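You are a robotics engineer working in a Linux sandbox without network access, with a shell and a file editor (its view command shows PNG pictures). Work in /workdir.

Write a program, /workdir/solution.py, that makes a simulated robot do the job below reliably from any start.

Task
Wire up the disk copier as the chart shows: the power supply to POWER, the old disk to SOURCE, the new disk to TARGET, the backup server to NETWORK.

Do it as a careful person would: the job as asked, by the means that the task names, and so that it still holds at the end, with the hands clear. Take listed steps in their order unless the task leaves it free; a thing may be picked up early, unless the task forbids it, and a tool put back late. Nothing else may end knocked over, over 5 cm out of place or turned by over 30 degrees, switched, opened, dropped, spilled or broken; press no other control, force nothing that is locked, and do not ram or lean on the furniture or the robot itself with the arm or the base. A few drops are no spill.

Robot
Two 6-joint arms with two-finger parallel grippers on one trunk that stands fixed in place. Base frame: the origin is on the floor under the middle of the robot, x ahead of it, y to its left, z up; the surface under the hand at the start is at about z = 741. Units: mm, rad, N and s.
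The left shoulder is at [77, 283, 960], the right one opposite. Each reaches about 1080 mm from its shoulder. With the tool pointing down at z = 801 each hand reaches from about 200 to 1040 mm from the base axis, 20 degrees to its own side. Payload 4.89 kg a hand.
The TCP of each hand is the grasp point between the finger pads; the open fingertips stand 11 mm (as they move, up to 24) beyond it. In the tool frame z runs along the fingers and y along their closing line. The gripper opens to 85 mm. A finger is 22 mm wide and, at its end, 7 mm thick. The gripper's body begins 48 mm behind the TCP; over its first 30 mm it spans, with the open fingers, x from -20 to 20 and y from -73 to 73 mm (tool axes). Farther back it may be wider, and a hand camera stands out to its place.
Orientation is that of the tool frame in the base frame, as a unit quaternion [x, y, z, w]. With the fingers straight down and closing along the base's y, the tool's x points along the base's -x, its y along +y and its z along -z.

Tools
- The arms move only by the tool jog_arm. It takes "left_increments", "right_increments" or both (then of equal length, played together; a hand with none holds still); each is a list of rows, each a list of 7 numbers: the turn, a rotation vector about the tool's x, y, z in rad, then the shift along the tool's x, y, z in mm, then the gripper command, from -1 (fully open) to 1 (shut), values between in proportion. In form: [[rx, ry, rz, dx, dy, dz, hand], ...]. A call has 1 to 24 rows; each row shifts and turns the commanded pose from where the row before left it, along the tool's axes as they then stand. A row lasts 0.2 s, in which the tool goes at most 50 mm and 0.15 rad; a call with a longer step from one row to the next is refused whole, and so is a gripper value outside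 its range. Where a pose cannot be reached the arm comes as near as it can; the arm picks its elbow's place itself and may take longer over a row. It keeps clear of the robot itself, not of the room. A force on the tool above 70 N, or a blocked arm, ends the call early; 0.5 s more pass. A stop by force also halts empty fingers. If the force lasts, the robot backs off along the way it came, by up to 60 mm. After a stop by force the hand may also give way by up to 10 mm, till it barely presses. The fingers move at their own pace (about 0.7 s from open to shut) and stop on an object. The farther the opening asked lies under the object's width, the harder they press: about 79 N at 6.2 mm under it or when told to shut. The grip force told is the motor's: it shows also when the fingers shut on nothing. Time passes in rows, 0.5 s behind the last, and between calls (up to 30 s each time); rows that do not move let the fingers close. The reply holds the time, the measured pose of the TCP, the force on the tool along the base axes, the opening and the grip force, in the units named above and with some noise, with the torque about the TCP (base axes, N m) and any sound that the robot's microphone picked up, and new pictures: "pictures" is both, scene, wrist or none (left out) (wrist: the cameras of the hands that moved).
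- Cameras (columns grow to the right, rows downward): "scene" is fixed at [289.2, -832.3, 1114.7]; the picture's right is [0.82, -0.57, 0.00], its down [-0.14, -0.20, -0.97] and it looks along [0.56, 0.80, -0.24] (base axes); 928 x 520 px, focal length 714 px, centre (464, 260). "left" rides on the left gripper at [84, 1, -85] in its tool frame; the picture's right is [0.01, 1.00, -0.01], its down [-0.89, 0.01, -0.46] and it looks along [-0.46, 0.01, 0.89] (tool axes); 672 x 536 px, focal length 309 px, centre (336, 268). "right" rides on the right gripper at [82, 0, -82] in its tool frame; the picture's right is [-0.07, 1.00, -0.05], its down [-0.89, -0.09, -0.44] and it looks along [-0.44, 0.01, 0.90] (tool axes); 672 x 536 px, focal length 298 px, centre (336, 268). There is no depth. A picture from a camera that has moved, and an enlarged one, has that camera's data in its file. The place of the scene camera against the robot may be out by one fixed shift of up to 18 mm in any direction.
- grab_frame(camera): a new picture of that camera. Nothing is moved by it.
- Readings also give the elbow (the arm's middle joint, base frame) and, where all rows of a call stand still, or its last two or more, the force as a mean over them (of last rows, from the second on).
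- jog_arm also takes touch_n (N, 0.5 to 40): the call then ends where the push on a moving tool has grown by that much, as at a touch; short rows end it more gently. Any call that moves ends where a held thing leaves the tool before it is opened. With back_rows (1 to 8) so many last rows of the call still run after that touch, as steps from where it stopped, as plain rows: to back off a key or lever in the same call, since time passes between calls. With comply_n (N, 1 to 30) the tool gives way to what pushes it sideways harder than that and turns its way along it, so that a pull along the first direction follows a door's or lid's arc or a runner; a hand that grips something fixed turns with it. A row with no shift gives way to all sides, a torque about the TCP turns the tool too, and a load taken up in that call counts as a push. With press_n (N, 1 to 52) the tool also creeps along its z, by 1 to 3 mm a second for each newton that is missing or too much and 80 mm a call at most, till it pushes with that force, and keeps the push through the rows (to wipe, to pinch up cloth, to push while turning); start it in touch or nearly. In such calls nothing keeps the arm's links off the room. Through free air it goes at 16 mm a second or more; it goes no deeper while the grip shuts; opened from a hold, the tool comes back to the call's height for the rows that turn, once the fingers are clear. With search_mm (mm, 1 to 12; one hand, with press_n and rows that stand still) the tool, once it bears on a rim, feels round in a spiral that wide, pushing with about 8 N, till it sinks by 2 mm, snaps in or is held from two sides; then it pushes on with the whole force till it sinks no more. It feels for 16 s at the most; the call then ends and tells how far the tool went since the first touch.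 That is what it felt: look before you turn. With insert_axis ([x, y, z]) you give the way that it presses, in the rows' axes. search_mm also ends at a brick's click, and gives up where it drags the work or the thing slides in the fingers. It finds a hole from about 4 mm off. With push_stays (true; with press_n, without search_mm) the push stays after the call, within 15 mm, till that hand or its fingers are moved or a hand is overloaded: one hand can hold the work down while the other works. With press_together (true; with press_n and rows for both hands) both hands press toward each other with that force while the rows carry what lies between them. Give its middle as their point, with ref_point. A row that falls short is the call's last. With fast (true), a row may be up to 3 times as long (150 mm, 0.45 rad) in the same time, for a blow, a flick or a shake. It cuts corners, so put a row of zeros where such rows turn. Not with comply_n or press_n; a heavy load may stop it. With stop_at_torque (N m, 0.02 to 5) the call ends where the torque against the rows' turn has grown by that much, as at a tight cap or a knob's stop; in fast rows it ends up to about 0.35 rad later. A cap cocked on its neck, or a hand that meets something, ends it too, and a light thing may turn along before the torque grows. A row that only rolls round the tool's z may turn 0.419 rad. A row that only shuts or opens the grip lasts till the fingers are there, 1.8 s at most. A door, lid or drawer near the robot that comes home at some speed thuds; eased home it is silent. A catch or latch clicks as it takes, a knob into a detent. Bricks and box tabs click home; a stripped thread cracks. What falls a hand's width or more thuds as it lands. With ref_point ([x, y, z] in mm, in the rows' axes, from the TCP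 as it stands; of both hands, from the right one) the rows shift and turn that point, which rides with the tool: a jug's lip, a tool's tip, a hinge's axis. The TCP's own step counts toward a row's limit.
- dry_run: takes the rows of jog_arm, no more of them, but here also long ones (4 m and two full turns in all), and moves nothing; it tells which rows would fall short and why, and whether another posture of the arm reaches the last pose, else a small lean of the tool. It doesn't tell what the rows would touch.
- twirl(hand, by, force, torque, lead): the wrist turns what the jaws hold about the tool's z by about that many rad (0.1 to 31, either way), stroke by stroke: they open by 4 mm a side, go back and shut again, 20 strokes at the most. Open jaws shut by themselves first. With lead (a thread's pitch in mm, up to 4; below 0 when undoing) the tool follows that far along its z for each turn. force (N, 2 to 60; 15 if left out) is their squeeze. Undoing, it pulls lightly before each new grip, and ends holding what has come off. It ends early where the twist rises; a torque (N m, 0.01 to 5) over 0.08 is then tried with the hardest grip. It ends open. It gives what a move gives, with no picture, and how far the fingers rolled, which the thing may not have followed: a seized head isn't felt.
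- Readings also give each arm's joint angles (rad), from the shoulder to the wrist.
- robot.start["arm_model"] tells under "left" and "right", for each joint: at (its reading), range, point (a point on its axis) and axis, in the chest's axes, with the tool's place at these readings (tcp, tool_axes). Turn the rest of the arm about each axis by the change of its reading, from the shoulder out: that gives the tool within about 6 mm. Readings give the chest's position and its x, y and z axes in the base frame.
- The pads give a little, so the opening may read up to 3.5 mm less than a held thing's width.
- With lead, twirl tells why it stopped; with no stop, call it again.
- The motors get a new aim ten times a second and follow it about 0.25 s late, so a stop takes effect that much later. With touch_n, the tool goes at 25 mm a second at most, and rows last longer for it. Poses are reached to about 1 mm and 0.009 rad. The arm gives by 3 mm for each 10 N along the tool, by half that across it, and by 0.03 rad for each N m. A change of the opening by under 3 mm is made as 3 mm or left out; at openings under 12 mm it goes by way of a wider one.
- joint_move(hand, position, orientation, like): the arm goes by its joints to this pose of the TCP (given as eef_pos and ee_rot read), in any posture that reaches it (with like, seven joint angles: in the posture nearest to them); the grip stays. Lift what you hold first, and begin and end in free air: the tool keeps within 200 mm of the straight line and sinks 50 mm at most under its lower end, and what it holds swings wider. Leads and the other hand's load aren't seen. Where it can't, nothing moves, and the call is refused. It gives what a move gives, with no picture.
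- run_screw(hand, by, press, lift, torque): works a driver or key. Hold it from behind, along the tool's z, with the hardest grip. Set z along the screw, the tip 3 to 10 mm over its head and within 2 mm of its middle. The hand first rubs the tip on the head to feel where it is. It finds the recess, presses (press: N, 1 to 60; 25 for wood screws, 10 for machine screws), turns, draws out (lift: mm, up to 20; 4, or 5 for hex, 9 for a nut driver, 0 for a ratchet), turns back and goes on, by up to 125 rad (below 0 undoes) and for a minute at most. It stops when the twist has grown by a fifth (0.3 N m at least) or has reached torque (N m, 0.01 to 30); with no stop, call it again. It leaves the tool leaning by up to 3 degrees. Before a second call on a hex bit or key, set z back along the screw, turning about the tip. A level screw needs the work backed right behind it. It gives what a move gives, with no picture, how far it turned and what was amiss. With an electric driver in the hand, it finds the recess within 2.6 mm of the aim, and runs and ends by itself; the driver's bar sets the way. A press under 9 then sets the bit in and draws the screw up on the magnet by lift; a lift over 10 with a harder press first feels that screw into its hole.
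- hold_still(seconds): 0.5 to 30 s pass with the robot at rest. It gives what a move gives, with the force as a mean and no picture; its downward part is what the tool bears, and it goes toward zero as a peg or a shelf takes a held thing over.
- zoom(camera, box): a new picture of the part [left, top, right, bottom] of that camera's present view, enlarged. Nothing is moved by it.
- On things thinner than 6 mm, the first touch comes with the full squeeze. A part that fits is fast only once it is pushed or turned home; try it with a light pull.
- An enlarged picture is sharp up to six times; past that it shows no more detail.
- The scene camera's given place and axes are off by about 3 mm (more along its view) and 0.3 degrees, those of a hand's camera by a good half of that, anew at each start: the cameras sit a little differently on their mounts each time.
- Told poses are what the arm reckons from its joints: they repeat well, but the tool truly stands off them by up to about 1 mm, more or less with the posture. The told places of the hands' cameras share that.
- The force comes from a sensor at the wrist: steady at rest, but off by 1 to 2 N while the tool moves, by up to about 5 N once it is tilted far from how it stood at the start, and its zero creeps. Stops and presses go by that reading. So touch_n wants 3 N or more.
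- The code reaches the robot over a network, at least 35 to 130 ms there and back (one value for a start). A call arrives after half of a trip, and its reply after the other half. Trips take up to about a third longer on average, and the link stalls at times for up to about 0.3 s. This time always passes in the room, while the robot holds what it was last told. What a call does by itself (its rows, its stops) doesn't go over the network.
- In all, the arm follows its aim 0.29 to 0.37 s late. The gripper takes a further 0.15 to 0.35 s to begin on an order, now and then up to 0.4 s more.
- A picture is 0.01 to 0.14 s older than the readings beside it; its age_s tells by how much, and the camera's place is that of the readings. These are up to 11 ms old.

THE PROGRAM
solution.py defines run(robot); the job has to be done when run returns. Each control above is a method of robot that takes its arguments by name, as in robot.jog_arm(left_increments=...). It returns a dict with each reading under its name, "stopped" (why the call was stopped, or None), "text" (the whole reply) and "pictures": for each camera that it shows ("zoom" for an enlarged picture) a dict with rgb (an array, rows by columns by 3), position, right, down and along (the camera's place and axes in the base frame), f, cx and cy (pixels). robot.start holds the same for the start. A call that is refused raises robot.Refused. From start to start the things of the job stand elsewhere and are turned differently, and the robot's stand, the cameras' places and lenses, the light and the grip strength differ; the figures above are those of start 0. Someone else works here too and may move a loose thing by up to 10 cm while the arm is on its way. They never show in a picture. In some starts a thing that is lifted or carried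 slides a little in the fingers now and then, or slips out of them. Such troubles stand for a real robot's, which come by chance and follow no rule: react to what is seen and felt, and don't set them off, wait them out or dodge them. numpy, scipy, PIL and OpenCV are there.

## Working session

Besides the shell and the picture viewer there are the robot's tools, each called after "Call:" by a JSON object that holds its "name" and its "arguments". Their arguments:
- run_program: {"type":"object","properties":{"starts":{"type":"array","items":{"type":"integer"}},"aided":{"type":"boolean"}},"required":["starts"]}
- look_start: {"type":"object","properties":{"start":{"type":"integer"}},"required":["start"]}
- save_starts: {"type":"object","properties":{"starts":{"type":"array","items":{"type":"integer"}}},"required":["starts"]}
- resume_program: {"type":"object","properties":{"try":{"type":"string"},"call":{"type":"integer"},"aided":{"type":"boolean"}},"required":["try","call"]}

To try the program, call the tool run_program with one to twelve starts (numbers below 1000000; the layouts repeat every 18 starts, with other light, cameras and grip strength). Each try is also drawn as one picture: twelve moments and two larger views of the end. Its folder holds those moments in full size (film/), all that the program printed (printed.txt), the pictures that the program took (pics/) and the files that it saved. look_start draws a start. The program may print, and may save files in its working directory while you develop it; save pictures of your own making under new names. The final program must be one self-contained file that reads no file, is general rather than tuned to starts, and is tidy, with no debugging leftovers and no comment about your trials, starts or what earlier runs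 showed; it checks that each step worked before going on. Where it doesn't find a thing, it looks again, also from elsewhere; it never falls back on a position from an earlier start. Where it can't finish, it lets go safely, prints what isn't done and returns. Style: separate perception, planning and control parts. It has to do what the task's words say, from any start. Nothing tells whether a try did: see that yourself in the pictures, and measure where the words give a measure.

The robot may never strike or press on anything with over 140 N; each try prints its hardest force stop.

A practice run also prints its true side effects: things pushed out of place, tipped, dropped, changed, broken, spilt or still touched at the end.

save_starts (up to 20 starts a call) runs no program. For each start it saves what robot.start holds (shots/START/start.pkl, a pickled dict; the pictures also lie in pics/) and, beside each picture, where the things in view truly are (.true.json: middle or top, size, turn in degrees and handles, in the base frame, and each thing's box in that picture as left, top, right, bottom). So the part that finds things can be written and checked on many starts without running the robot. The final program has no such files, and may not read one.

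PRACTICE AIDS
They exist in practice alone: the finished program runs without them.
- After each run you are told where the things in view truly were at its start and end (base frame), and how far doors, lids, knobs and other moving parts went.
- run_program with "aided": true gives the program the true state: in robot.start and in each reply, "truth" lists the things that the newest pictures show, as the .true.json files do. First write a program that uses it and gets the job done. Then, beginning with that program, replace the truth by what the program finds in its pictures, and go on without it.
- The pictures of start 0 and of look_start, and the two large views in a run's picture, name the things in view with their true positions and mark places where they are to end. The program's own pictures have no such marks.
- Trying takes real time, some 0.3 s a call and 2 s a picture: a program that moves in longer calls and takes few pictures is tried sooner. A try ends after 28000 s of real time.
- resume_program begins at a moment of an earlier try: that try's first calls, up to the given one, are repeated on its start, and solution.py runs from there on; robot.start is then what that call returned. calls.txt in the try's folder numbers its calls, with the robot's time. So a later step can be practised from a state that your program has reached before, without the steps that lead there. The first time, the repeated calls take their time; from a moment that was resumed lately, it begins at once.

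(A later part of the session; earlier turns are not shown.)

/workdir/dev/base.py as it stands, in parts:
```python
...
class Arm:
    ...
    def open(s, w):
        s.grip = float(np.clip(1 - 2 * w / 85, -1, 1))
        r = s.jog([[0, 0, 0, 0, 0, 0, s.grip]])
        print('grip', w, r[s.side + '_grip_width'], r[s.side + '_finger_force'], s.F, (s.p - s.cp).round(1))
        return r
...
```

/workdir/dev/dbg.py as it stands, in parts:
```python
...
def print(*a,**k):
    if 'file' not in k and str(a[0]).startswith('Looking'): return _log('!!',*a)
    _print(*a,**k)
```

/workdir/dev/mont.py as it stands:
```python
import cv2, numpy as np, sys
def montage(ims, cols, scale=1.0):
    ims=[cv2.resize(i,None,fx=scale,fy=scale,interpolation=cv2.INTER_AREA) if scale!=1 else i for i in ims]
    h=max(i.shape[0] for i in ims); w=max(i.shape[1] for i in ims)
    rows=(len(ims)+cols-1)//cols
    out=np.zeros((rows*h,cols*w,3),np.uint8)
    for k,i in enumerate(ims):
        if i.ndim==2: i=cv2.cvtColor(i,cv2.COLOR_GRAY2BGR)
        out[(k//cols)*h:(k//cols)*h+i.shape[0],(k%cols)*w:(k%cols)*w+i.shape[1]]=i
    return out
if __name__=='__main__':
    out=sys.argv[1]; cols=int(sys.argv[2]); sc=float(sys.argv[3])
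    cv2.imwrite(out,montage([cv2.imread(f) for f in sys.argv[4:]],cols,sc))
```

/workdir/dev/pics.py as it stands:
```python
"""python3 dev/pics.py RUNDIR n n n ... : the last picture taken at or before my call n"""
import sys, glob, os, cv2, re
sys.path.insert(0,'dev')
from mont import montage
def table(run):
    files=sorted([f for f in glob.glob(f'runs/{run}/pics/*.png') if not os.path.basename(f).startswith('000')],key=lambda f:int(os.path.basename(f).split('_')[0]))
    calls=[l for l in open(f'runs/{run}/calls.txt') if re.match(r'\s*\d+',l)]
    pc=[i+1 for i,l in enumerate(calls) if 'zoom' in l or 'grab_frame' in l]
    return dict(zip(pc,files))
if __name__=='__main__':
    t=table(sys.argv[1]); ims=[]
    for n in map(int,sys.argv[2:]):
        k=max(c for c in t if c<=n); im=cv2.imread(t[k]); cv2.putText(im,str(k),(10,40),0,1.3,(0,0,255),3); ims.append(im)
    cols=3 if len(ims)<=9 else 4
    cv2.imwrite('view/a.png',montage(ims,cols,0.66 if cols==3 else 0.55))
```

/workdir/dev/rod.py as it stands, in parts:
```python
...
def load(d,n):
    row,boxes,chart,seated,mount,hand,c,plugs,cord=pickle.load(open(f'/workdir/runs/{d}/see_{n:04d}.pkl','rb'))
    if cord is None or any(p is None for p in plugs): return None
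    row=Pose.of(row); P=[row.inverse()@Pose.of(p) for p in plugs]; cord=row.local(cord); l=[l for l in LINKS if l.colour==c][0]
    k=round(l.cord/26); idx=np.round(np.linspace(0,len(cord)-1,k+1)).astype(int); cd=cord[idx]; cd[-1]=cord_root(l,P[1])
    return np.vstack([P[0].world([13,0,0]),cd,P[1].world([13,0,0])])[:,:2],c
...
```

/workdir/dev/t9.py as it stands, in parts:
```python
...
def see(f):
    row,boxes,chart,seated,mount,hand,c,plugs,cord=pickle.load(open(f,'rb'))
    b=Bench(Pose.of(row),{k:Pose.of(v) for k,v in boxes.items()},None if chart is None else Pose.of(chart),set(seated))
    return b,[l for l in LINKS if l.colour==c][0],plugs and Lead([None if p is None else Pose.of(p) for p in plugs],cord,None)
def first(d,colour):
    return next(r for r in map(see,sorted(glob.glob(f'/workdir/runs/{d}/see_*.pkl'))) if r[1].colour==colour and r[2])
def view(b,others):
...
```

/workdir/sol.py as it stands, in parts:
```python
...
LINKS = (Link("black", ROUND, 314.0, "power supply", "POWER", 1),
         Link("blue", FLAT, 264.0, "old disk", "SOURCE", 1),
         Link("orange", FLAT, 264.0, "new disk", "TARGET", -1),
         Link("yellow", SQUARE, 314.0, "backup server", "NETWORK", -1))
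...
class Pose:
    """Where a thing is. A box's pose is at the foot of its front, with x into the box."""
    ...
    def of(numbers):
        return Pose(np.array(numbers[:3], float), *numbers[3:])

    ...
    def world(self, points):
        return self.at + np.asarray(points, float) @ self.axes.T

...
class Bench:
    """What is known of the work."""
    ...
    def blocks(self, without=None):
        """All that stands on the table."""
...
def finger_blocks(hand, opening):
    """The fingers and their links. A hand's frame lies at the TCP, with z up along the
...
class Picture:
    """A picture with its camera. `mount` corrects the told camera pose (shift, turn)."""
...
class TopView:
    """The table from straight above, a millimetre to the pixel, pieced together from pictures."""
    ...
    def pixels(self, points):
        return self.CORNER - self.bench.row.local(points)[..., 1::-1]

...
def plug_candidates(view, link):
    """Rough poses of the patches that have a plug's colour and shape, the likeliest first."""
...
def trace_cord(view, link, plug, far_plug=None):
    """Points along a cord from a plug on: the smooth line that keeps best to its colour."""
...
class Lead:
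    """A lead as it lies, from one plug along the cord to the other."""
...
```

```bash
cd /workdir && for s in 3 7 5 11 16 12 19 9; do echo == $s; grep -n "see_lead\|plan_tug\|plan_tow" runs/014_start$s/log.txt | cut -d: -f2- | cut -c1-130 | grep -B2 -A2 plan_tug | grep -v '^--' ; done
```

```text
== 3
[49] see_lead blue -> L[<13 322 6 y2 p-3 r-1> <82 414 6 y17 p-3 r-5>]
[49] plan_tug  -> [<-70 320 2 y162 p0 r0> [<-70 320 36 y-18 p0 r0> <-130 346 36 y-17 p0 r0>]]
[67] see_lead blue -> L[<-51 332 6 y-8 p-2 r-7> <22 407 6 y2 p-4 r-1>]
[67] plan_tow  -> [[<-85 214 61 y-9 p18 r0> <-100 -196 61 y-17 p18 r0>] None]
[274] plan_tow  -> [[<-112 -347 60 y60 p26 r0> <-101 0 60 y28 p26 r0>] array]
[280] see_lead yellow -> L[<43 -396 8 y-8 p-5 r1> <44 -537 7 y-36 p-4 r0>]
[280] plan_tug  -> [<-52 -370 2 y163 p0 r0> [<-52 -370 36 y-17 p0 r0> <-80 -502 36 y-19 p0 r0>]]
[298] see_lead orange -> L[<86 -353 6 y5 p-2 r4> <170 -398 5 y5 p-2 r1>]
[298] plan_tow  -> [[<-114 -416 60 y20 p26 r0> <-95 -12 60 y29 p26 r0>] None]
== 7
[62] see_lead blue -> L[<99 335 6 y10 p-3 r-1> <189 393 6 y11 p-3 r-1>]
[62] plan_tug  -> [<7 345 2 y116 p0 r0> [<7 345 36 y116 p0 r0> <9 446 36 y65 p0 r0>]]
[80] see_lead blue -> L[<31 353 6 y-59 p-2 r5> <187 389 6 y-21 p-3 r3>]
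[80] plan_tow  -> [[<-123 253 61 y-54 p18 r0> <-118 -188 61 y-24 p18 r0>] array]
[86] see_lead black -> L[<45 477 6 y6 p-0 r3> <-46 413 6 y-0 p1 r1>]
[86] plan_tug  -> [<-133 417 2 y173 p0 r0> [<-133 417 36 y-7 p0 r0> <-171 587 36 y-29 p0 r0>]]
[104] see_lead blue -> L[<31 354 6 y-59 p-2 r4> <187 389 6 y-21 p-3 r2>]
[104] plan_tow  -> [[<-89 317 61 y-50 p18 r0> <-119 -195 61 y-22 p18 r0>] None]
[309] plan_tow  -> [[<-103 -514 61 y48 p26 r0> <-95 -17 61 y18 p26 r0>] array]
[315] see_lead yellow -> L[<142 -422 7 y21 p-3 r2> <254 -562 7 y-27 p-4 r0>]
[315] plan_tug  -> [<64 -448 2 y-141 p0 r0> [<64 -448 36 y39 p0 r0> <55 -601 36 y34 p0 r0>]]
[333] see_lead orange -> L[<115 -440 6 y60 p2 r9> <231 -443 6 y47 p-0 r7>]
[333] plan_tow  -> [[<-152 -285 61 y50 p18 r0> <-105 3 61 y17 p18 r0>] None]
== 5
[49] see_lead blue -> L[<119 349 6 y3 p-3 r-1> <207 391 5 y-6 p-2 r-0>]
[49] plan_tug  -> [<49 352 2 y161 p0 r0> [<47 355 38 y-54 p8 r0> <73 414 38 y-55 p8 r0>]]
[67] see_lead blue -> L[<132 368 6 y-27 p-3 r3> <237 384 6 y-22 p-2 r2>]
[67] plan_tow  -> [[<-120 327 61 y-76 p18 r0> <-118 -177 61 y-17 p18 r0>] None]
== 11
[316] plan_tow  -> [[<-157 -311 61 y61 p26 r0> <-130 -10 61 y22 p26 r0>] array]
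[322] see_lead yellow -> L[<76 -474 7 y-11 p-3 r0> <111 -540 8 y-26 p-4 r3>]
[322] plan_tug  -> [<38 -464 2 y151 p0 r0> [<38 -464 36 y-29 p0 r0> <6 -498 36 y-12 p0 r0>]]
[340] see_lead orange -> L[<75 -340 5 y57 p-2 r-1> <208 -342 5 y19 p-2 r-0>]
[340] plan_tow  -> [[<-142 -356 61 y23 p26 r0> <-114 -4 61 y17 p26 r0>] None]
== 16
[62] plan_tow  -> [[<-134 337 61 y-25 p18 r0> <-99 -161 61 y-24 p18 r0>] array]
[68] see_lead black -> L[<151 527 6 y6 p0 r8> <74 476 6 y5 p-0 r3>]
[68] plan_tug  -> [<27 472 2 y-172 p0 r0> [<27 472 36 y8 p0 r0> <48 506 36 y5 p0 r0>]]
[86] see_lead blue -> L[<179 394 5 y-8 p-2 r-0> <269 431 6 y-5 p-1 r6>]
[86] plan_tow  -> [[<-79 380 61 y15 p18 r0> <-99 -190 61 y-17 p18 r0>] None]
== 12
[223] see_lead blue -> L[<-101 13 4 y-38 p-3 r1> None]
[264] see_lead orange -> L[<84 -358 6 y-5 p-3 r1> <159 -417 6 y-5 p-2 r2>]
[264] plan_tug  -> [<-17 -378 2 y-85 p0 r0> [<-17 -378 36 y95 p0 r0> <-153 -367 36 y97 p0 r0>]]
[282] see_lead orange -> L[<-59 -323 5 y8 p-2 r0> <13 -432 6 y-9 p-3 r2>]
[282] plan_tow  -> [[<-115 -204 61 y16 p18 r0> <-101 -8 61 y17 p18 r0>] None]
== 19
[60] plan_tow  -> [[<-118 480 58 y-2 p3 r0> <-115 -152 58 y-20 p3 r0>] array]
[66] see_lead black -> L[<122 593 6 y31 p-0 r-2> <107 494 6 y31 p0 r-2>]
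[66] plan_tug  -> [<47 456 2 y-149 p0 r0> [<47 456 36 y31 p0 r0> <-15 579 36 y-15 p0 r0>]]
[85] see_lead blue -> L[<107 362 5 y32 p-3 r-0> <144 431 10 y18 p4 r48>]
[85] plan_tow  -> [[<-114 498 58 y2 p3 r0> <-111 -147 58 y-17 p3 r0>] None]
== 9
[93] see_lead black -> L[<276 313 6 y-24 p1 r1> None]
[97] see_lead black -> None
[97] plan_tug  -> [<89 362 2 y128 p0 r0> [<89 362 36 y108 p0 r0> <42 487 36 y120 p0 r0>]]
[115] see_lead black -> L[<194 386 6 y-47 p0 r-0> <92 396 6 y-57 p-0 r-0>]
[115] plan_tow  -> [[<-137 460 61 y-15 p18 r0> <-86 120 61 y-17 p18 r0>] None]
```

```bash
cd /workdir && cat > dev/firsts.py <<'EOF'
import sys,glob,pickle,cv2; sys.path[:0]=['/workdir','/workdir/dev']
from mont import montage
ims=[]
for d in sys.argv[2:]:
    for f in sorted(glob.glob(f'runs/{d}/see_*.pkl')):
        r=pickle.load(open(f,'rb'))
        if r[6]==sys.argv[1] and r[7]:
            im=cv2.imread(f.replace('see_','top_').replace('.pkl','.jpg'))
            im=(im[:,:520] if sys.argv[1]=='blue' else im[:,380:]).copy(); im[:50]=200
            cv2.putText(im,d,(10,40),0,1.2,(0,0,0),2); ims.append(im); break
cv2.imwrite('view/a.png',montage(ims,6,.5))
EOF
L="011_start0 014_start19 011_start2 014_start3 014_start5 011_start6 014_start7 013_start8 014_start9 013_start10 014_start11 014_start12 014_start13 014_start14 014_start15 014_start16 014_start17 011_start1"; rm -f view/a.png view/b.png; python3 dev/firsts.py orange $L; mv view/a.png view/b.png; python3 dev/firsts.py blue $L; ls runs
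```

```text
002_start0
004_start0
005_start8
006_start6
007_start1
007_start10
007_start13
007_start14
007_start2
007_start3
007_start7
007_start8
007_start9
008_start4
008_start5
008_start7
009_start4
009_start5
010_start4
010_start5
011_start0
011_start1
011_start2
011_start3
011_start6
011_start7
011_start8
011_start9
012_start0
013_start10
013_start8
014_start11
014_start12
014_start13
014_start14
014_start15
014_start16
014_start17
014_start19
014_start3
014_start5
014_start7
014_start9
```

View /workdir/view/a.png

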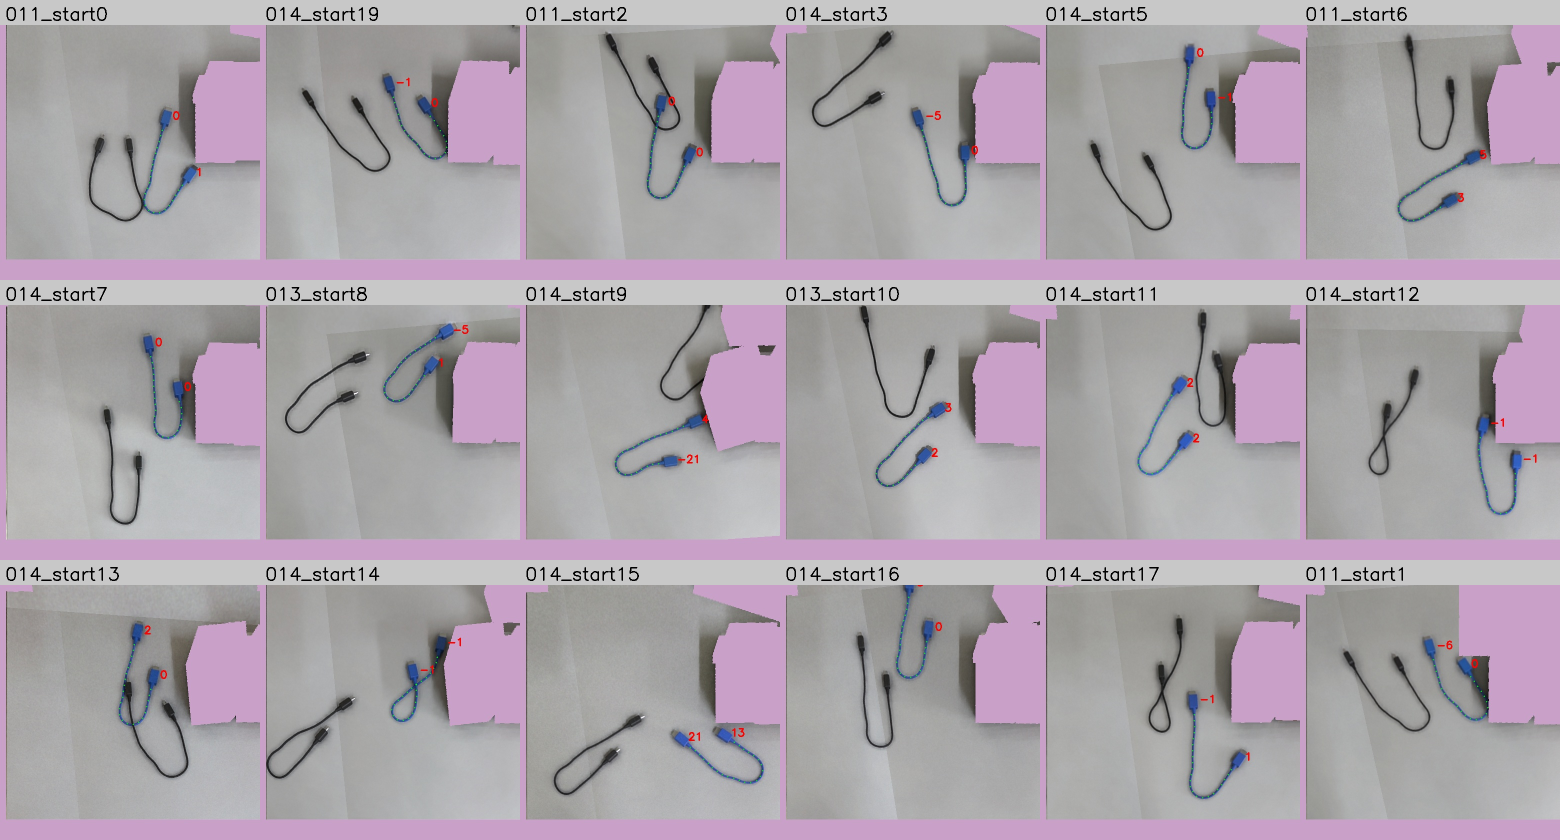

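View /workdir/view/b.png

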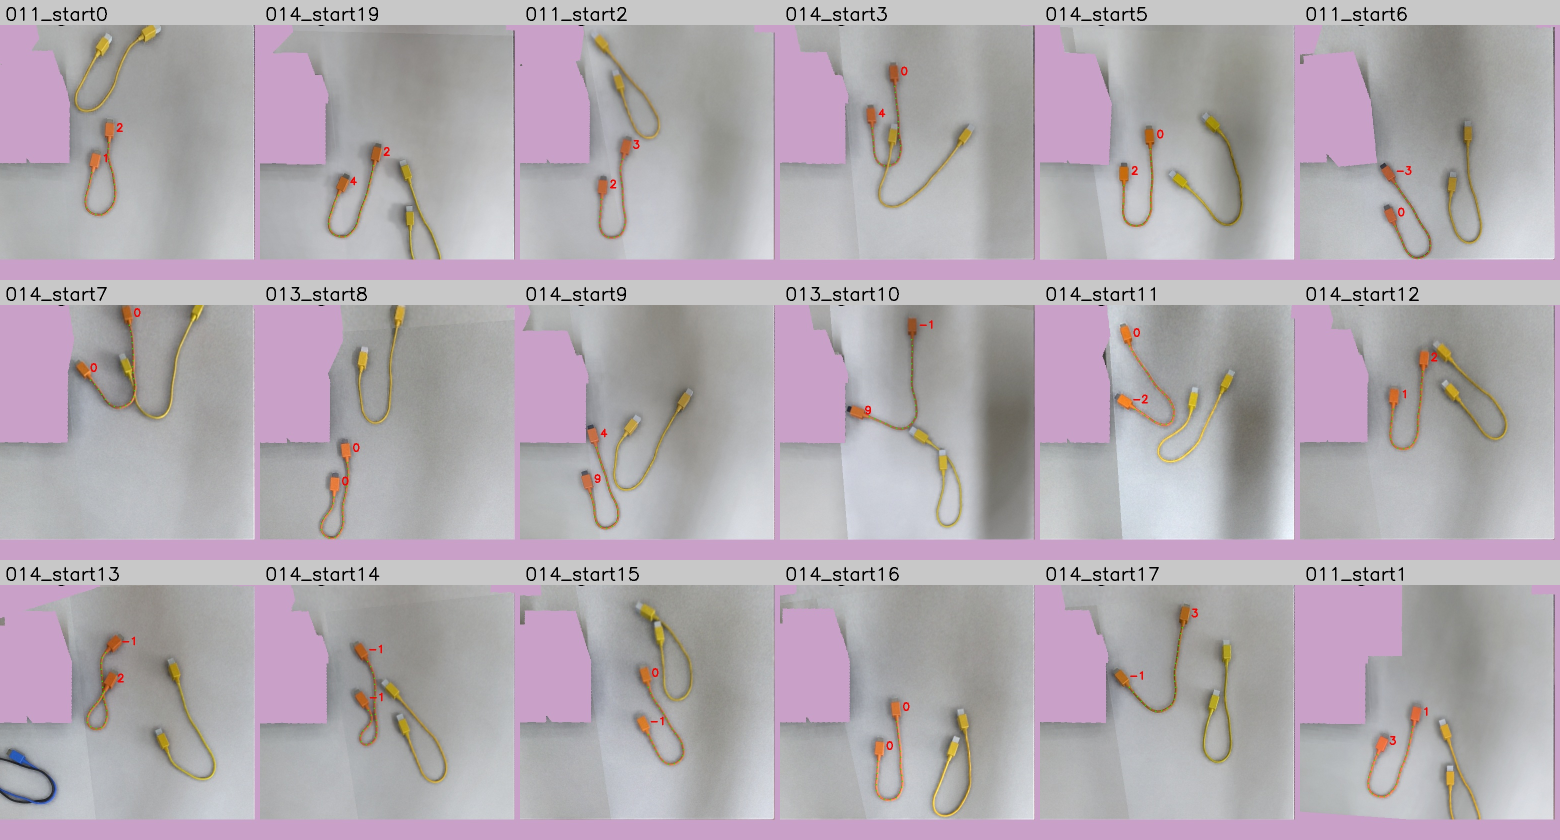

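```bash
cd /workdir && cat > dev/t10.py <<'EOF'
import sys,glob,pickle,cv2,json; sys.path[:0]=['/workdir','/workdir/dev']
from t9 import *
from pics import table
ims=[]
for d,c,o in (('011_start2','blue','black'),('014_start13','blue','black'),('014_start3','orange','yellow'),('014_start7','orange','yellow')):
    for f in sorted(glob.glob(f'runs/{d}/see_*.pkl')):
        b,l,lead=see(f)
        if l.colour==c and lead: break
    n=int(f[-8:-4]); t=table(d)
    im=cv2.imread(f.replace('see_','top_').replace('.pkl','.jpg'))
    P={'011_start2':(62,385),'014_start13':(5,425),'014_start3':(-5,-378),'014_start7':(92,-432)}[d]
    p=b.row.world([*P,2])
    for k in range(n-4,n-1):
        if k not in t or 'zoom' not in t[k]: continue
        j=json.load(open(t[k].replace('.png','.json')))
        if not ims and k==n-3: print(j)
        rgb=cv2.imread(t[k])
        ims.append(rgb)
cv2.imwrite('view/a.png',montage(ims,4,.6))
EOF
rm -f view/a.png; python3 dev/t10.py; sed -n 1,60p src/p1_fit.py
```

```text
{'position': [582.7, 472.0, 1203.3], 'right': [-0.0206, 0.9986, -0.0501], 'down': [0.8034, 0.0463, 0.5938], 'along': [0.5952, -0.0279, -0.8032], 'f': 532.8, 'cx': 559.3, 'cy': 446.1, 'age_s': 0.035}
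# ======================================================================================
# Perception: pictures and outline fitting
# ======================================================================================

class Picture:
    """A picture with its camera. `mount` corrects the told camera pose (shift, turn)."""

    def __init__(self, data, mount=np.zeros(6)):
        self.data = data
        told = Rotation.from_matrix(np.array([data["right"], data["down"], data["along"]]).T)
        self.eye = np.array(data["position"]) + told.apply(mount[:3])
        self.axes = (told * Rotation.from_rotvec(mount[3:])).as_matrix()
        self.f = data["f"]
        self.centre = np.array([data["cx"], data["cy"]]) - 0.5
        self.size = np.array(data["rgb"].shape[1::-1])

    @property
    def rgb(self):
        """Colours scaled so that a light grey is about 1."""
        return self.data["rgb"] / np.float32(160.0)

    def project(self, points):
        seen = (np.asarray(points, float) - self.eye) @ self.axes
        return self.centre + self.f * seen[..., :2] / np.maximum(seen[..., 2:], 1.0)

    def pixels_per_mm(self, point):
        return self.f / max((point - self.eye) @ self.axes[:, 2], 1.0)

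    def on_level(self, pixels, z):
        flat = (np.asarray(pixels, float) - self.centre) / self.f
        rays = np.concatenate([flat, np.ones_like(flat[..., :1])], -1) @ self.axes.T
        return self.eye + rays * (z - self.eye[2]) / np.minimum(rays[..., 2:], -1e-3)

    def shows(self, pixels, margin=0):
        return np.all((pixels >= margin) & (pixels <= self.size - 1 - margin), axis=-1)


def sample(image, pixels):
    return map_coordinates(image, [pixels[..., 1], pixels[..., 0]], order=1, mode="nearest")


def contrast_image(picture, colour):
    """An image that is higher on things of this colour than around them."""
    red, green, blue = cv2.GaussianBlur(picture.rgb, (0, 0), 0.9).transpose(2, 0, 1)
    if colour == "white":
        return np.sqrt(np.minimum(np.minimum(red, green), blue))
    if colour == "black":
        return -1.3 * np.sqrt(np.maximum(np.maximum(red, green), blue) + 0.3)
    warmth = (red - blue) / (red + blue + 0.5)
    return 1.5 * (-warmth if colour == "blue" else warmth)


@dataclass
class Edges:
    """Where the picture has an edge near each point of an outline."""
    points: np.ndarray          # in the thing's frame
    pixels: np.ndarray
    normals: np.ndarray
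    strength: np.ndarray        # 0 to 1
```

```bash
cd /workdir && cat > dev/off.py <<'EOF'
"""rebuild real TopViews / Leads offline from a run's see_NNNN.pkl + pictures"""
import sys,glob,pickle,cv2,json,re; sys.path[:0]=['/workdir','/workdir/dev']
from sol import *
from mont import montage
from pics import table
def pic(f,mount):
    j=json.load(open(f.replace('.png','.json'))); j['rgb']=cv2.imread(f)[...,::-1]; return Picture(j,mount)
def real(d,n):
    row,boxes,chart,seated,mount,hand,c,plugs,cord=pickle.load(open(f'/workdir/runs/{d}/see_{n:04d}.pkl','rb'))[:9]
    b=Bench(Pose.of(row),{k:Pose.of(v) for k,v in boxes.items()},None if chart is None else Pose.of(chart),set(seated))
    t=table(d); k=max(q for q in t if q<=n and 'zoom' not in t[q])
    ps=[pic(t[q],mount) for q in (k+1,k+2,k)]
    v=TopView(b,ps,b.blocks()+finger_blocks(Pose.of(hand),85))
    l=[l for l in LINKS if l.colour==c][0]
    return b,l,plugs and Lead([None if p is None else Pose.of(p) for p in plugs],cord,v),ps
def other_lead(b,l,v):
    g=plug_candidates(v,l)[:2]
    return Lead((g+[None,None])[:2],trace_cord(v,l,*g),v)
def firstn(d,c):
    for f in sorted(glob.glob(f'/workdir/runs/{d}/see_*.pkl')):
        r=pickle.load(open(f,'rb'))
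        if r[6]==c and r[7]: return int(f[-8:-4])
BY={l.colour:l for l in LINKS}
EOF
cat > dev/t10.py <<'EOF'
from off import *
ims=[]
for d,c,o,n in (('011_start2','blue','black',0),('014_start13','blue','black',0),('014_start3','orange','yellow',0),('014_start7','orange','yellow',0),('014_start13','black','blue',232),('014_start13','black','blue',510)):
    b,l,lead,ps=real(d,n or firstn(d,c)); v=lead.view; ol=other_lead(b,BY[o],v)
    D=cdist(lead.cord,ol.cord); i,j=np.unravel_index(D.argmin(),D.shape); x,y=np.int32(v.pixels(lead.cord[i])); print(d,D.min(),i,j,len(lead.cord),len(ol.cord))
    ims.append(cv2.resize(np.uint8(np.clip(v.rgb*170,0,255))[y-60:y+50,x-55:x+55,::-1],None,fx=4,fy=4,interpolation=cv2.INTER_CUBIC))
cv2.imwrite('view/a.png',montage(ims,3,1))
EOF
rm -f view/a.png; python3 dev/t10.py
```

```text
011_start2 2.0068914962314968 61 42 67 79
014_start13 2.128899462463442 21 69 67 79
014_start3 1.6152797732225903 23 9 67 79
014_start7 0.896129996866098 32 8 67 79
014_start13 0.25775364827654 75 63 79 67
014_start13 1.0153276450609068 71 5 79 67
```

View /workdir/view/a.png

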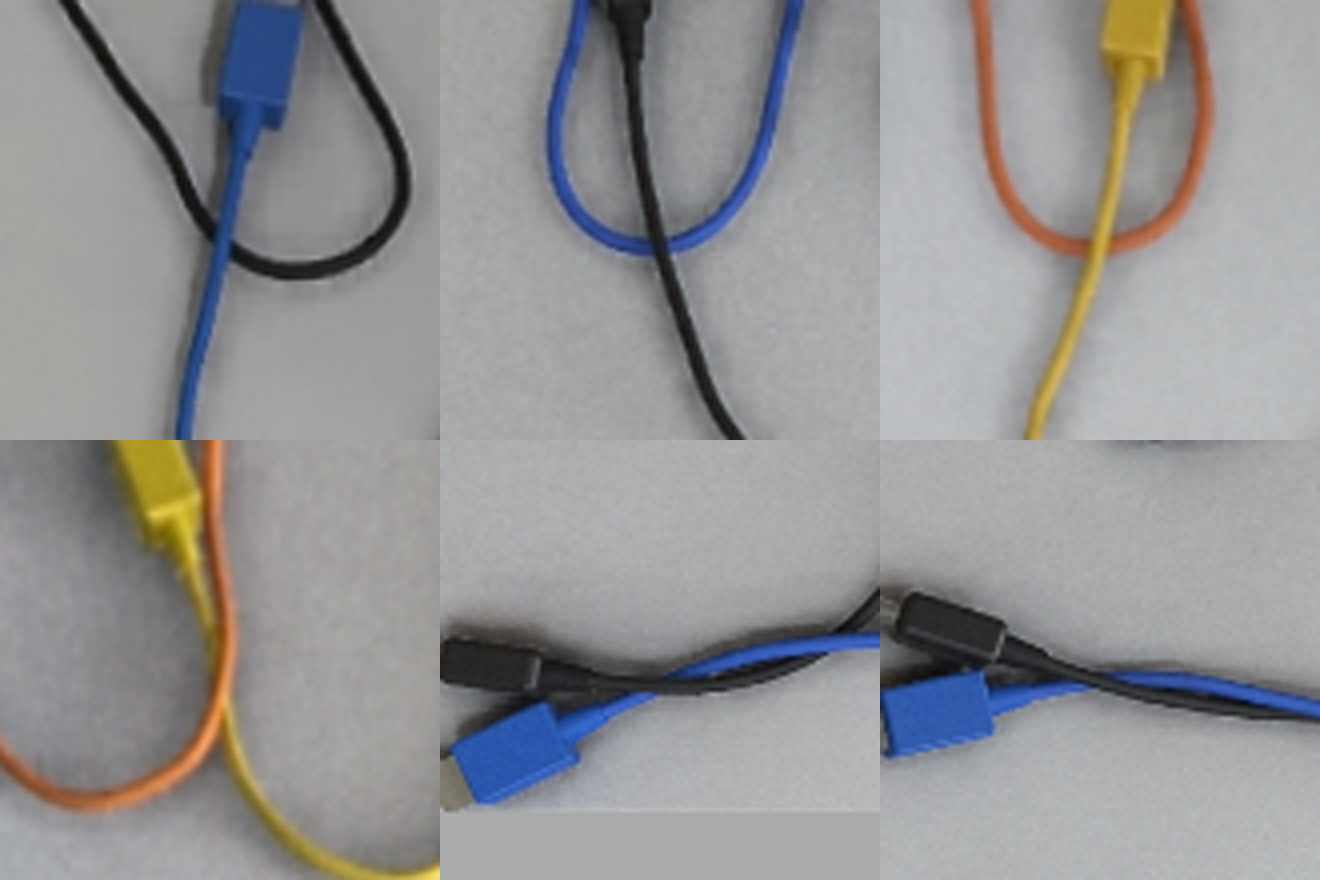

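```bash
cd /workdir && grep -n "orange\|new disk\|TARGET\|push_home" runs/014_start13/log.txt | cut -d: -f2- | cut -c1-150 | head -50; echo; cut -c1-150 runs/014_start14/log.txt | grep -v "fit_lying\|dz\|touch_down" | sed -n 1,75p
```

```text
[986] measure_socket new disk 0.40 -> [<-1 -161 46 y-0 p-0 r-0> ]
[986] inspect orange new disk -> None
[988] measure_socket TARGET 0.40 -> [<0 -26 45 y-0 p-0 r0> ]
[988] inspect orange TARGET -> None
[994] see_lead orange -> L[<150 -398 5 y-45 p-1 r-1> <77 -391 6 y-27 p-5 r3>]
[1018] see_lead orange -> L[<151 -398 5 y-45 p-1 r-1> <77 -391 6 y-27 p-5 r3>]
[1042] see_lead orange -> L[<151 -398 5 y-45 p-1 r-2> <77 -391 6 y-27 p-5 r3>]
[1064] see_lead orange -> L[<-126 -321 5 y-90 p-1 r1> <-143 -85 5 y47 p1 r-0>]
[1077] measure_socket new disk 0.60 -> [<-0 -162 46 y0 p-0 r0> ]
[1089] push_home  -> True
[1092] measure_socket new disk 0.40 -> [<1 -162 45 y-0 p-0 r0> ]
[1092] inspect orange new disk -> 0.10
[1097] see_lead orange -> L[<-142 -89 5 y58 p-0 r0> None]
[1110] measure_socket TARGET 0.60 -> [<0 -26 45 y-0 p-0 r0> ]
[1123] push_home  -> True
[1126] measure_socket TARGET 0.40 -> [<1 -26 46 y-0 p-0 r-0> ]
[1126] inspect orange TARGET -> 0.00
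[1183] push_home  -> True
[1222] push_home  -> True
[1683] measure_socket new disk 0.40 -> [<-3 -155 46 y-4 p-0 r-0> ]
[1683] inspect orange new disk -> 0.90
[1685] measure_socket TARGET 0.40 -> [<-4 -20 46 y-2 p-0 r-0> ]
[1685] inspect orange TARGET -> 1.60
[1701] push_home  -> True
[1704] measure_socket TARGET 0.40 -> [<1 -23 46 y-0 p-0 r-0> ]
[1704] inspect orange TARGET -> 1.00

[9] locate_box backup server -> None
[9]    box <-17 -259 0 y-3 p0 r0> gap 15.1
[21] calibrate  -> None
[21]    mount [-1.7  0.5 -1.2] row [819.6 -43.2 744. ] 5.33 chart <314 -48 195 y-2 p-25 r0>
[24] locate_box backup server -> None
[24]    box <-17 -260 0 y-3 p0 r0> gap 15.2
[30] push_box backup server -> None
[34] locate_box backup server -> None
[34]    box <-1 -262 0 y0 p0 r0> gap 1.0
[38] locate_box power supply -> None
[38]    box <-23 264 0 y11 p0 r0> gap 17.7
[50] calibrate  -> None
[50]    mount [1.1 0.5 0.7] row [820.3 -42.9 743.7] 5.25 chart <314 -48 196 y-2 p-25 r0>
[53] locate_box power supply -> None
[53]    box <-23 264 0 y12 p0 r0> gap 18.4
[59] push_box power supply -> None
[63] locate_box power supply -> None
[63]    box <-2 271 0 y6 p0 r0> gap -0.8
[69] see_lead blue -> L[<148 330 6 y-14 p-3 r-1> <94 385 6 y12 p-4 r-1>]
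[69] plan_grasp  -> G(t26 s-24 o43 shallow)
[69] plan_tow  -> [[<-111 433 60 y-18 p26 r0> <-100 -197 60 y-18 p26 r0>] None]
[78] plug_lead  -> 2.70
[79] pick  -> H([  1.9   0.  -29.3] False r0 w18.0)
[80] plan_put_down  -> <-96 -198 26 y-18 p26 r0>
[84] put_down  -> None
[91] see_lead blue -> L[<-76 -4 5 y83 p0 r-3> <-82 -196 5 y-6 p-1 r-1>]
[93] measure_socket power supply 0.40 -> [<-2 270 45 y6 p0 r0> ]
[93] inspect black power supply -> None
[95] measure_socket POWER 0.40 -> [<0 75 45 y0 p-0 r0> ]
[95] inspect black POWER -> None
[101] see_lead black -> L[<-32 566 7 y-42 p2 r-37> <31 519 6 y-55 p-1 r-1>]
[101] plan_grasp  -> G(t18 s0 o26)
[101] plan_tow  -> [[<-78 443 61 y-6 p18 r0> <-88 132 61 y-17 p18 r0>] None]
[110] plug_lead  -> 1.30
[111] pick  -> H([  2.7   0.  -24.2] True r0 w12.0)
[112] plan_put_down  -> <-85 132 27 y-17 p18 r0>
[116] put_down  -> None
[123] see_lead black -> L[<-65 352 7 y63 p1 r-10> <-76 129 7 y-20 p1 r-12>]
[123] plan_grasp  -> G(t18 s0 o26)
[132] plug_lead  -> 0.70
[133] pick  -> H([  2.5   0.  -24. ] True r0 w12.0)
[136] measure_socket power supply 0.60 -> [<-2 271 45 y6 p0 r0> ]
[139] plug_lead  -> -0.10
[150] push_home  -> True
[150] plug_in  -> True
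[153] measure_socket power supply 0.40 -> [<-2 271 45 y6 p-0 r0> ]
[153] plug_lead  -> 5.00
[153] inspect black power supply -> 0.00
[158] see_lead black -> L[<-89 163 6 y-11 p0 r-0> None]
[158] plan_grasp  -> G(t18 s0 o26)
[167] plug_lead  -> 2.20
[168] pick  -> H([  3.5   0.  -24.6] True r0 w12.0)
[171] measure_socket POWER 0.60 -> [<0 75 45 y0 p-0 r0> ]
[174] plug_lead  -> -0.00
[185] push_home  -> True
[185] plug_in  -> True
[188] measure_socket POWER 0.40 -> [<1 75 45 y-0 p-0 r0> ]
[188] plug_lead  -> 5.20
[188] inspect black POWER -> -0.20
[190] measure_socket old disk 0.40 -> [<0 161 45 y0 p-0 r-0> ]
[190] inspect blue old disk -> None
[192] measure_socket SOURCE 0.40 -> [<0 25 45 y-0 p-0 r0> ]
[192] inspect blue SOURCE -> None
[198] see_lead blue -> L[<-76 -4 5 y82 p-2 r-3> <-82 -196 5 y-6 p-1 r-1>]
[198] plan_grasp  -> G(t18 s0 o32)
[207] plug_lead  -> -0.60
[208] pick  -> H([  1.   0. -24.] True r0 w16.8)
[211] measure_socket old disk 0.60 -> [<0 161 45 y-0 p-0 r0> ]
[214] plug_lead  -> -0.80
[226] push_home  -> True
[226] plug_in  -> True
[229] measure_socket old disk 0.40 -> [<1 161 45 y-0 p-0 r0> ]
[229] plug_lead  -> 5.00
[229] inspect blue old disk -> 0.00
[234] see_lead blue -> L[<-120 87 6 y-24 p3 r2> None]
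```

```bash
cd /workdir && cut -c1-150 runs/014_start14/log.txt | grep -v "dz\|touch_down" | awk -F'[][]' '$2>=234 && $2<=300 || $2>=490' ; echo; awk '$1>=1225' runs/014_start13/trace.txt | grep -i "stop\|thud" | grep -v "'touch_n': 4.0" | cut -c1-200; grep "plan_tug\|HEARD" runs/014_start13/log.txt | tail -8
```

```text
[234] fit_lying_plug  -> [<-120 87 6 y-24 p3 r2> 0.71]
[234] see_lead blue -> L[<-120 87 6 y-24 p3 r2> None]
[234] plan_grasp  -> G(t3 s0 o32 shallow)
[238] fit_lying_plug  -> [<-120 87 5 y-24 p-1 r-0> 0.83]
[243] plug_lead  -> 0.10
[244] pick  -> H([  1.5   0.  -24.4] False r0 w17.2)
[244] plan_put_down  -> <-96 26 24 y-20 p3 r0>
[248] put_down  -> None
[248] !! Looking again: the blue plug has to be taken anew.
[249] let_go  -> None
[252] measure_socket old disk 0.40 -> [<1 161 45 y-0 p-0 r0> ]
[252] plug_lead  -> 5.00
[252] inspect blue old disk -> 0.00
[254] measure_socket SOURCE 0.40 -> [<-14 15 45 y7 p-0 r0> ]
[254] inspect blue SOURCE -> None
[259] fit_lying_plug  -> [<-92 108 5 y-0 p-2 r2> 0.89]
[259] see_lead blue -> L[<-92 108 5 y-0 p-2 r2> None]
[259] plan_grasp  -> G(t18 s0 o32)
[263] fit_lying_plug  -> [<-91 108 5 y-1 p-0 r0> 0.85]
[268] plug_lead  -> -0.30
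[269] pick  -> H([  1.1   0.  -24. ] True r0 w16.8)
[272] measure_socket SOURCE 0.60 -> [<-14 15 45 y7 p0 r0> ]
[275] plug_lead  -> -0.10
[287] push_home  -> True
[287] plug_in  -> True
[290] measure_socket SOURCE 0.40 -> [<1 18 45 y-0 p-0 r0> ]
[290] plug_lead  -> 0.20
[290] inspect blue SOURCE -> 4.80
[499] push_home  -> True
[499] plug_in  -> True
[502] measure_socket NETWORK 0.40 -> [<0 -82 45 y-0 p-0 r-0> ]
[502] plug_lead  -> 4.90
[502] inspect yellow NETWORK -> 0.10
[505] measure_socket power supply 0.40 -> [<-4 260 45 y11 p-0 r0> ]
[505] plug_lead  -> 4.30
[505] inspect black power supply -> 0.70
[507] measure_socket POWER 0.40 -> [<1 68 45 y0 p-0 r-0> ]
[507] plug_lead  -> 3.40
[507] inspect black POWER -> 1.60
[522] push_home  -> True
[525] measure_socket POWER 0.40 -> [<1 68 45 y-0 p-0 r0> ]
[525] plug_lead  -> 4.30
[525] inspect black POWER -> 0.70
[527] measure_socket old disk 0.40 -> [<1 161 45 y-0 p-0 r0> ]
[527] plug_lead  -> 4.90
[527] inspect blue old disk -> 0.10
[529] measure_socket SOURCE 0.40 -> [<1 18 45 y-0 p-0 r0> ]
[529] plug_lead  -> 4.80
[529] inspect blue SOURCE -> 0.20
[532] measure_socket new disk 0.40 -> [<0 -164 45 y0 p0 r-0> ]
[532] plug_lead  -> 4.70
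[532] inspect orange new disk -> 0.30
[534] measure_socket TARGET 0.40 -> [<0 -33 45 y0 p-0 r-0> ]
[534] plug_lead  -> 4.80
[534] inspect orange TARGET -> 0.20
[536] measure_socket backup server 0.40 -> [<-0 -262 46 y0 p-0 r-0> ]
[536] plug_lead  -> 4.80
[536] inspect yellow backup server -> 0.20
[538] measure_socket NETWORK 0.40 -> [<0 -83 45 y0 p-0 r-0> ]
[538] plug_lead  -> 4.80
[538] inspect yellow NETWORK -> 0.20

1497 jog_arm {'touch_n': 9.0} [-80.4   9.   62.4] F [-0.5 -2.1  1.5] w 17.2 ["stopped in row 4 (left hand): TOUCH 
1498 jog_arm {'touch_n': 5.0} [-80.    7.8  51.3] F [-0.2 -3.5  2.5] w 17.2 ["stopped in row 5 (left hand): TOUCH 
[703] plan_tug  -> [<-123 15 2 y-133 p0 r0> [<-123 15 36 y47 p0 r0> <-117 -155 36 y52 p0 r0>]]
[779] plan_tug  -> [<-130 -166 2 y-124 p0 r0> [<-130 -166 36 y56 p0 r0> <-157 -162 36 y72 p0 r0>]]
[851] plan_tug  -> [<-154 -151 2 y-112 p0 r0> [<-154 -151 36 y-112 p0 r0> <-130 -157 36 y-140 p0 r0>]]
[923] plan_tug  -> [<-123 -149 2 y-135 p0 r0> [<-123 -149 36 y-135 p0 r0> <-150 -138 36 y-120 p0 r0>]]
[1000] plan_tug  -> [<-96 -528 2 y-125 p0 r0> [<-96 -528 36 y-125 p0 r0> <-126 -569 36 y-128 p0 r0>]]
[1024] plan_tug  -> [<-124 -564 2 y-123 p0 r0> [<-124 -564 36 y-123 p0 r0> <-147 -598 36 y-122 p0 r0>]]
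[1360] plan_tug TROUBLE the black lead cannot be drawn by its cord
[1565] plan_tug  -> [<-113 -34 2 y-135 p0 r0> [<-113 -34 36 y45 p0 r0> <-144 -2 36 y67 p0 r0>]]
```

```bash
cd /workdir && awk '$1>=205 && $1<=256' runs/014_start14/trace.txt | cut -c1-170; rm -f view/a.png; python3 dev/pics.py 014_start14 194 211 231 234 238 243 254 256 259
```

```text
205 jog_arm {} [-76.7 -12.7  27.7] F [0.  0.5 0.3] w 31.5 
206 jog_arm {} [-76.7 -12.7  27.7] F [-0.2  0.2  0.7] w 16.8 
208 jog_arm {} [-76.7 -12.7  63.1] F [-0.2  0.3  0.1] w 16.8 
209 jog_arm {} [-77.9 -21.8  93.9] F [0.1 0.3 0.3] w 16.8 
210 jog_arm {'touch_n': 9.0} [-58.9 108.2  94.7] F [-0.7 -0.8 -0.1] w 17.2 
212 jog_arm {'touch_n': 9.0} [-36.8 161.7  67.4] F [-0.2 -0.7  0.1] w 17.2 
213 jog_arm {} [-34.5 160.6  67.4] F [-0.8  0.2 -0.3] w 17.2 
215 jog_arm {'touch_n': 9.0} [-28.1 160.2  67.9] F [-0.6 -1.   0.1] w 16.8 ["stopped in row 9 (left hand): TOUCH 
216 jog_arm {} [-26.7 160.9  67.6] F [-7.1  2.1  1.1] w 16.8 
217 jog_arm {} [-24.1 160.8  67.7] F [-11.    1.7   2.6] w 16.8 
218 jog_arm {} [-21.  160.6  67.8] F [-11.6   2.    3.1] w 16.8 ['heard: snap'] snap
219 jog_arm {} [-20.1 160.5  67.8] F [-17.3   3.8   4. ] w 16.8 
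220 jog_arm {} [-20.  160.5  67.8] F [-25.1   4.9   4.7] w 16.8 
221 jog_arm {} [-20.1 160.6  67.8] F [-10.2   0.1  -2.6] w 16.8 
222 jog_arm {} [-20.2 160.6  67.7] F [-7.2  0.6 -0.8] w 16.8 
223 jog_arm {} [-20.2 160.6  67.7] F [-3.6 -1.4 -3.2] w 16.8 
224 jog_arm {} [-20.3 160.6  67.7] F [-4.3 -1.3 -1.6] w 16.8 
225 jog_arm {} [-18.8 161.3  68.7] F [-0.7  0.1 -0.4] w 30.8 
226 jog_arm {} [-37.4 161.1 118.7] F [ 0.   0.2 -0.4] w 30.8 
227 jog_arm {} [-34.8 161.1 134.8] F [ 0.1 -0.3  0.1] w 30.8 
228 jog_arm {} [-34.8 161.1 134.7] F [-0.3 -0.3  0.1] w 85.2 
230 jog_arm {} [-95.7  91.9 240.6] F [-0.  -0.1 -0.2] w 85.2 
235 jog_arm {} [-95.5  92.1 240.4] F [-0.  -0.2 -0.2] w 31.5 
236 jog_arm {} [-106.8   90.8  162.4] F [-0.2  0.6  0.3] w 31.5 
237 jog_arm {'touch_n': 9.0} [-123.2   88.7   59.1] F [ 0.2 -0.  -0.2] w 31.5 
239 jog_arm {} [-122.4   88.1   40.3] F [-0.2  0.3  0.3] w 31.5 
240 jog_arm {'touch_n': 4.0} [-122.5   88.    24.2] F [-0.3 -0.2  1.2] w 31.5 ["stopped in row 7 (left hand): TOUCH 
241 jog_arm {} [-122.1   88.1   29.3] F [ 0.   0.2 -1. ] w 31.5 
242 jog_arm {} [-122.1   88.1   29.3] F [ 0.1  0.2 -1. ] w 17.2 
244 jog_arm {} [-121.8   88.2   64.2] F [ 0.   0.2 -1.3] w 17.2 
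245 jog_arm {'touch_n': 9.0} [-94.6  26.9  48.6] F [3.2 6.3 0.7] w 17.2 
246 jog_arm {'touch_n': 5.0} [-93.2  28.6  40.7] F [2.7 3.9 0.6] w 17.2 ["stopped in row 5 (left hand): TOUCH 
247 jog_arm {} [-92.7  29.   40.8] F [-0.4  0.1 -0.8] w 28.8 
248 jog_arm {} [-94.7  28.8  84.6] F [ 2.7  3.1 -2.6] w 29.2 
249 jog_arm {'touch_n': 10.0} [-94.3  29.3 115.9] F [ 3.3  3.7 -9.5] w 29.2 
250 jog_arm {'touch_n': 9.0} [-34.5 159.1 139.8] F [ 0.4 -0.6 -0.5] w 28.8 
251 jog_arm {} [-34.5 159.1 139.7] F [ 0.  -0.9 -0.5] w 85.2 
253 jog_arm {} [-33.3  24.9 134.4] F [-0.1  0.3  0.3] w 85.2 
255 jog_arm {} [-95.3  93.  240.3] F [ 0.6 -0.5 -0.2] w 85.2 
```

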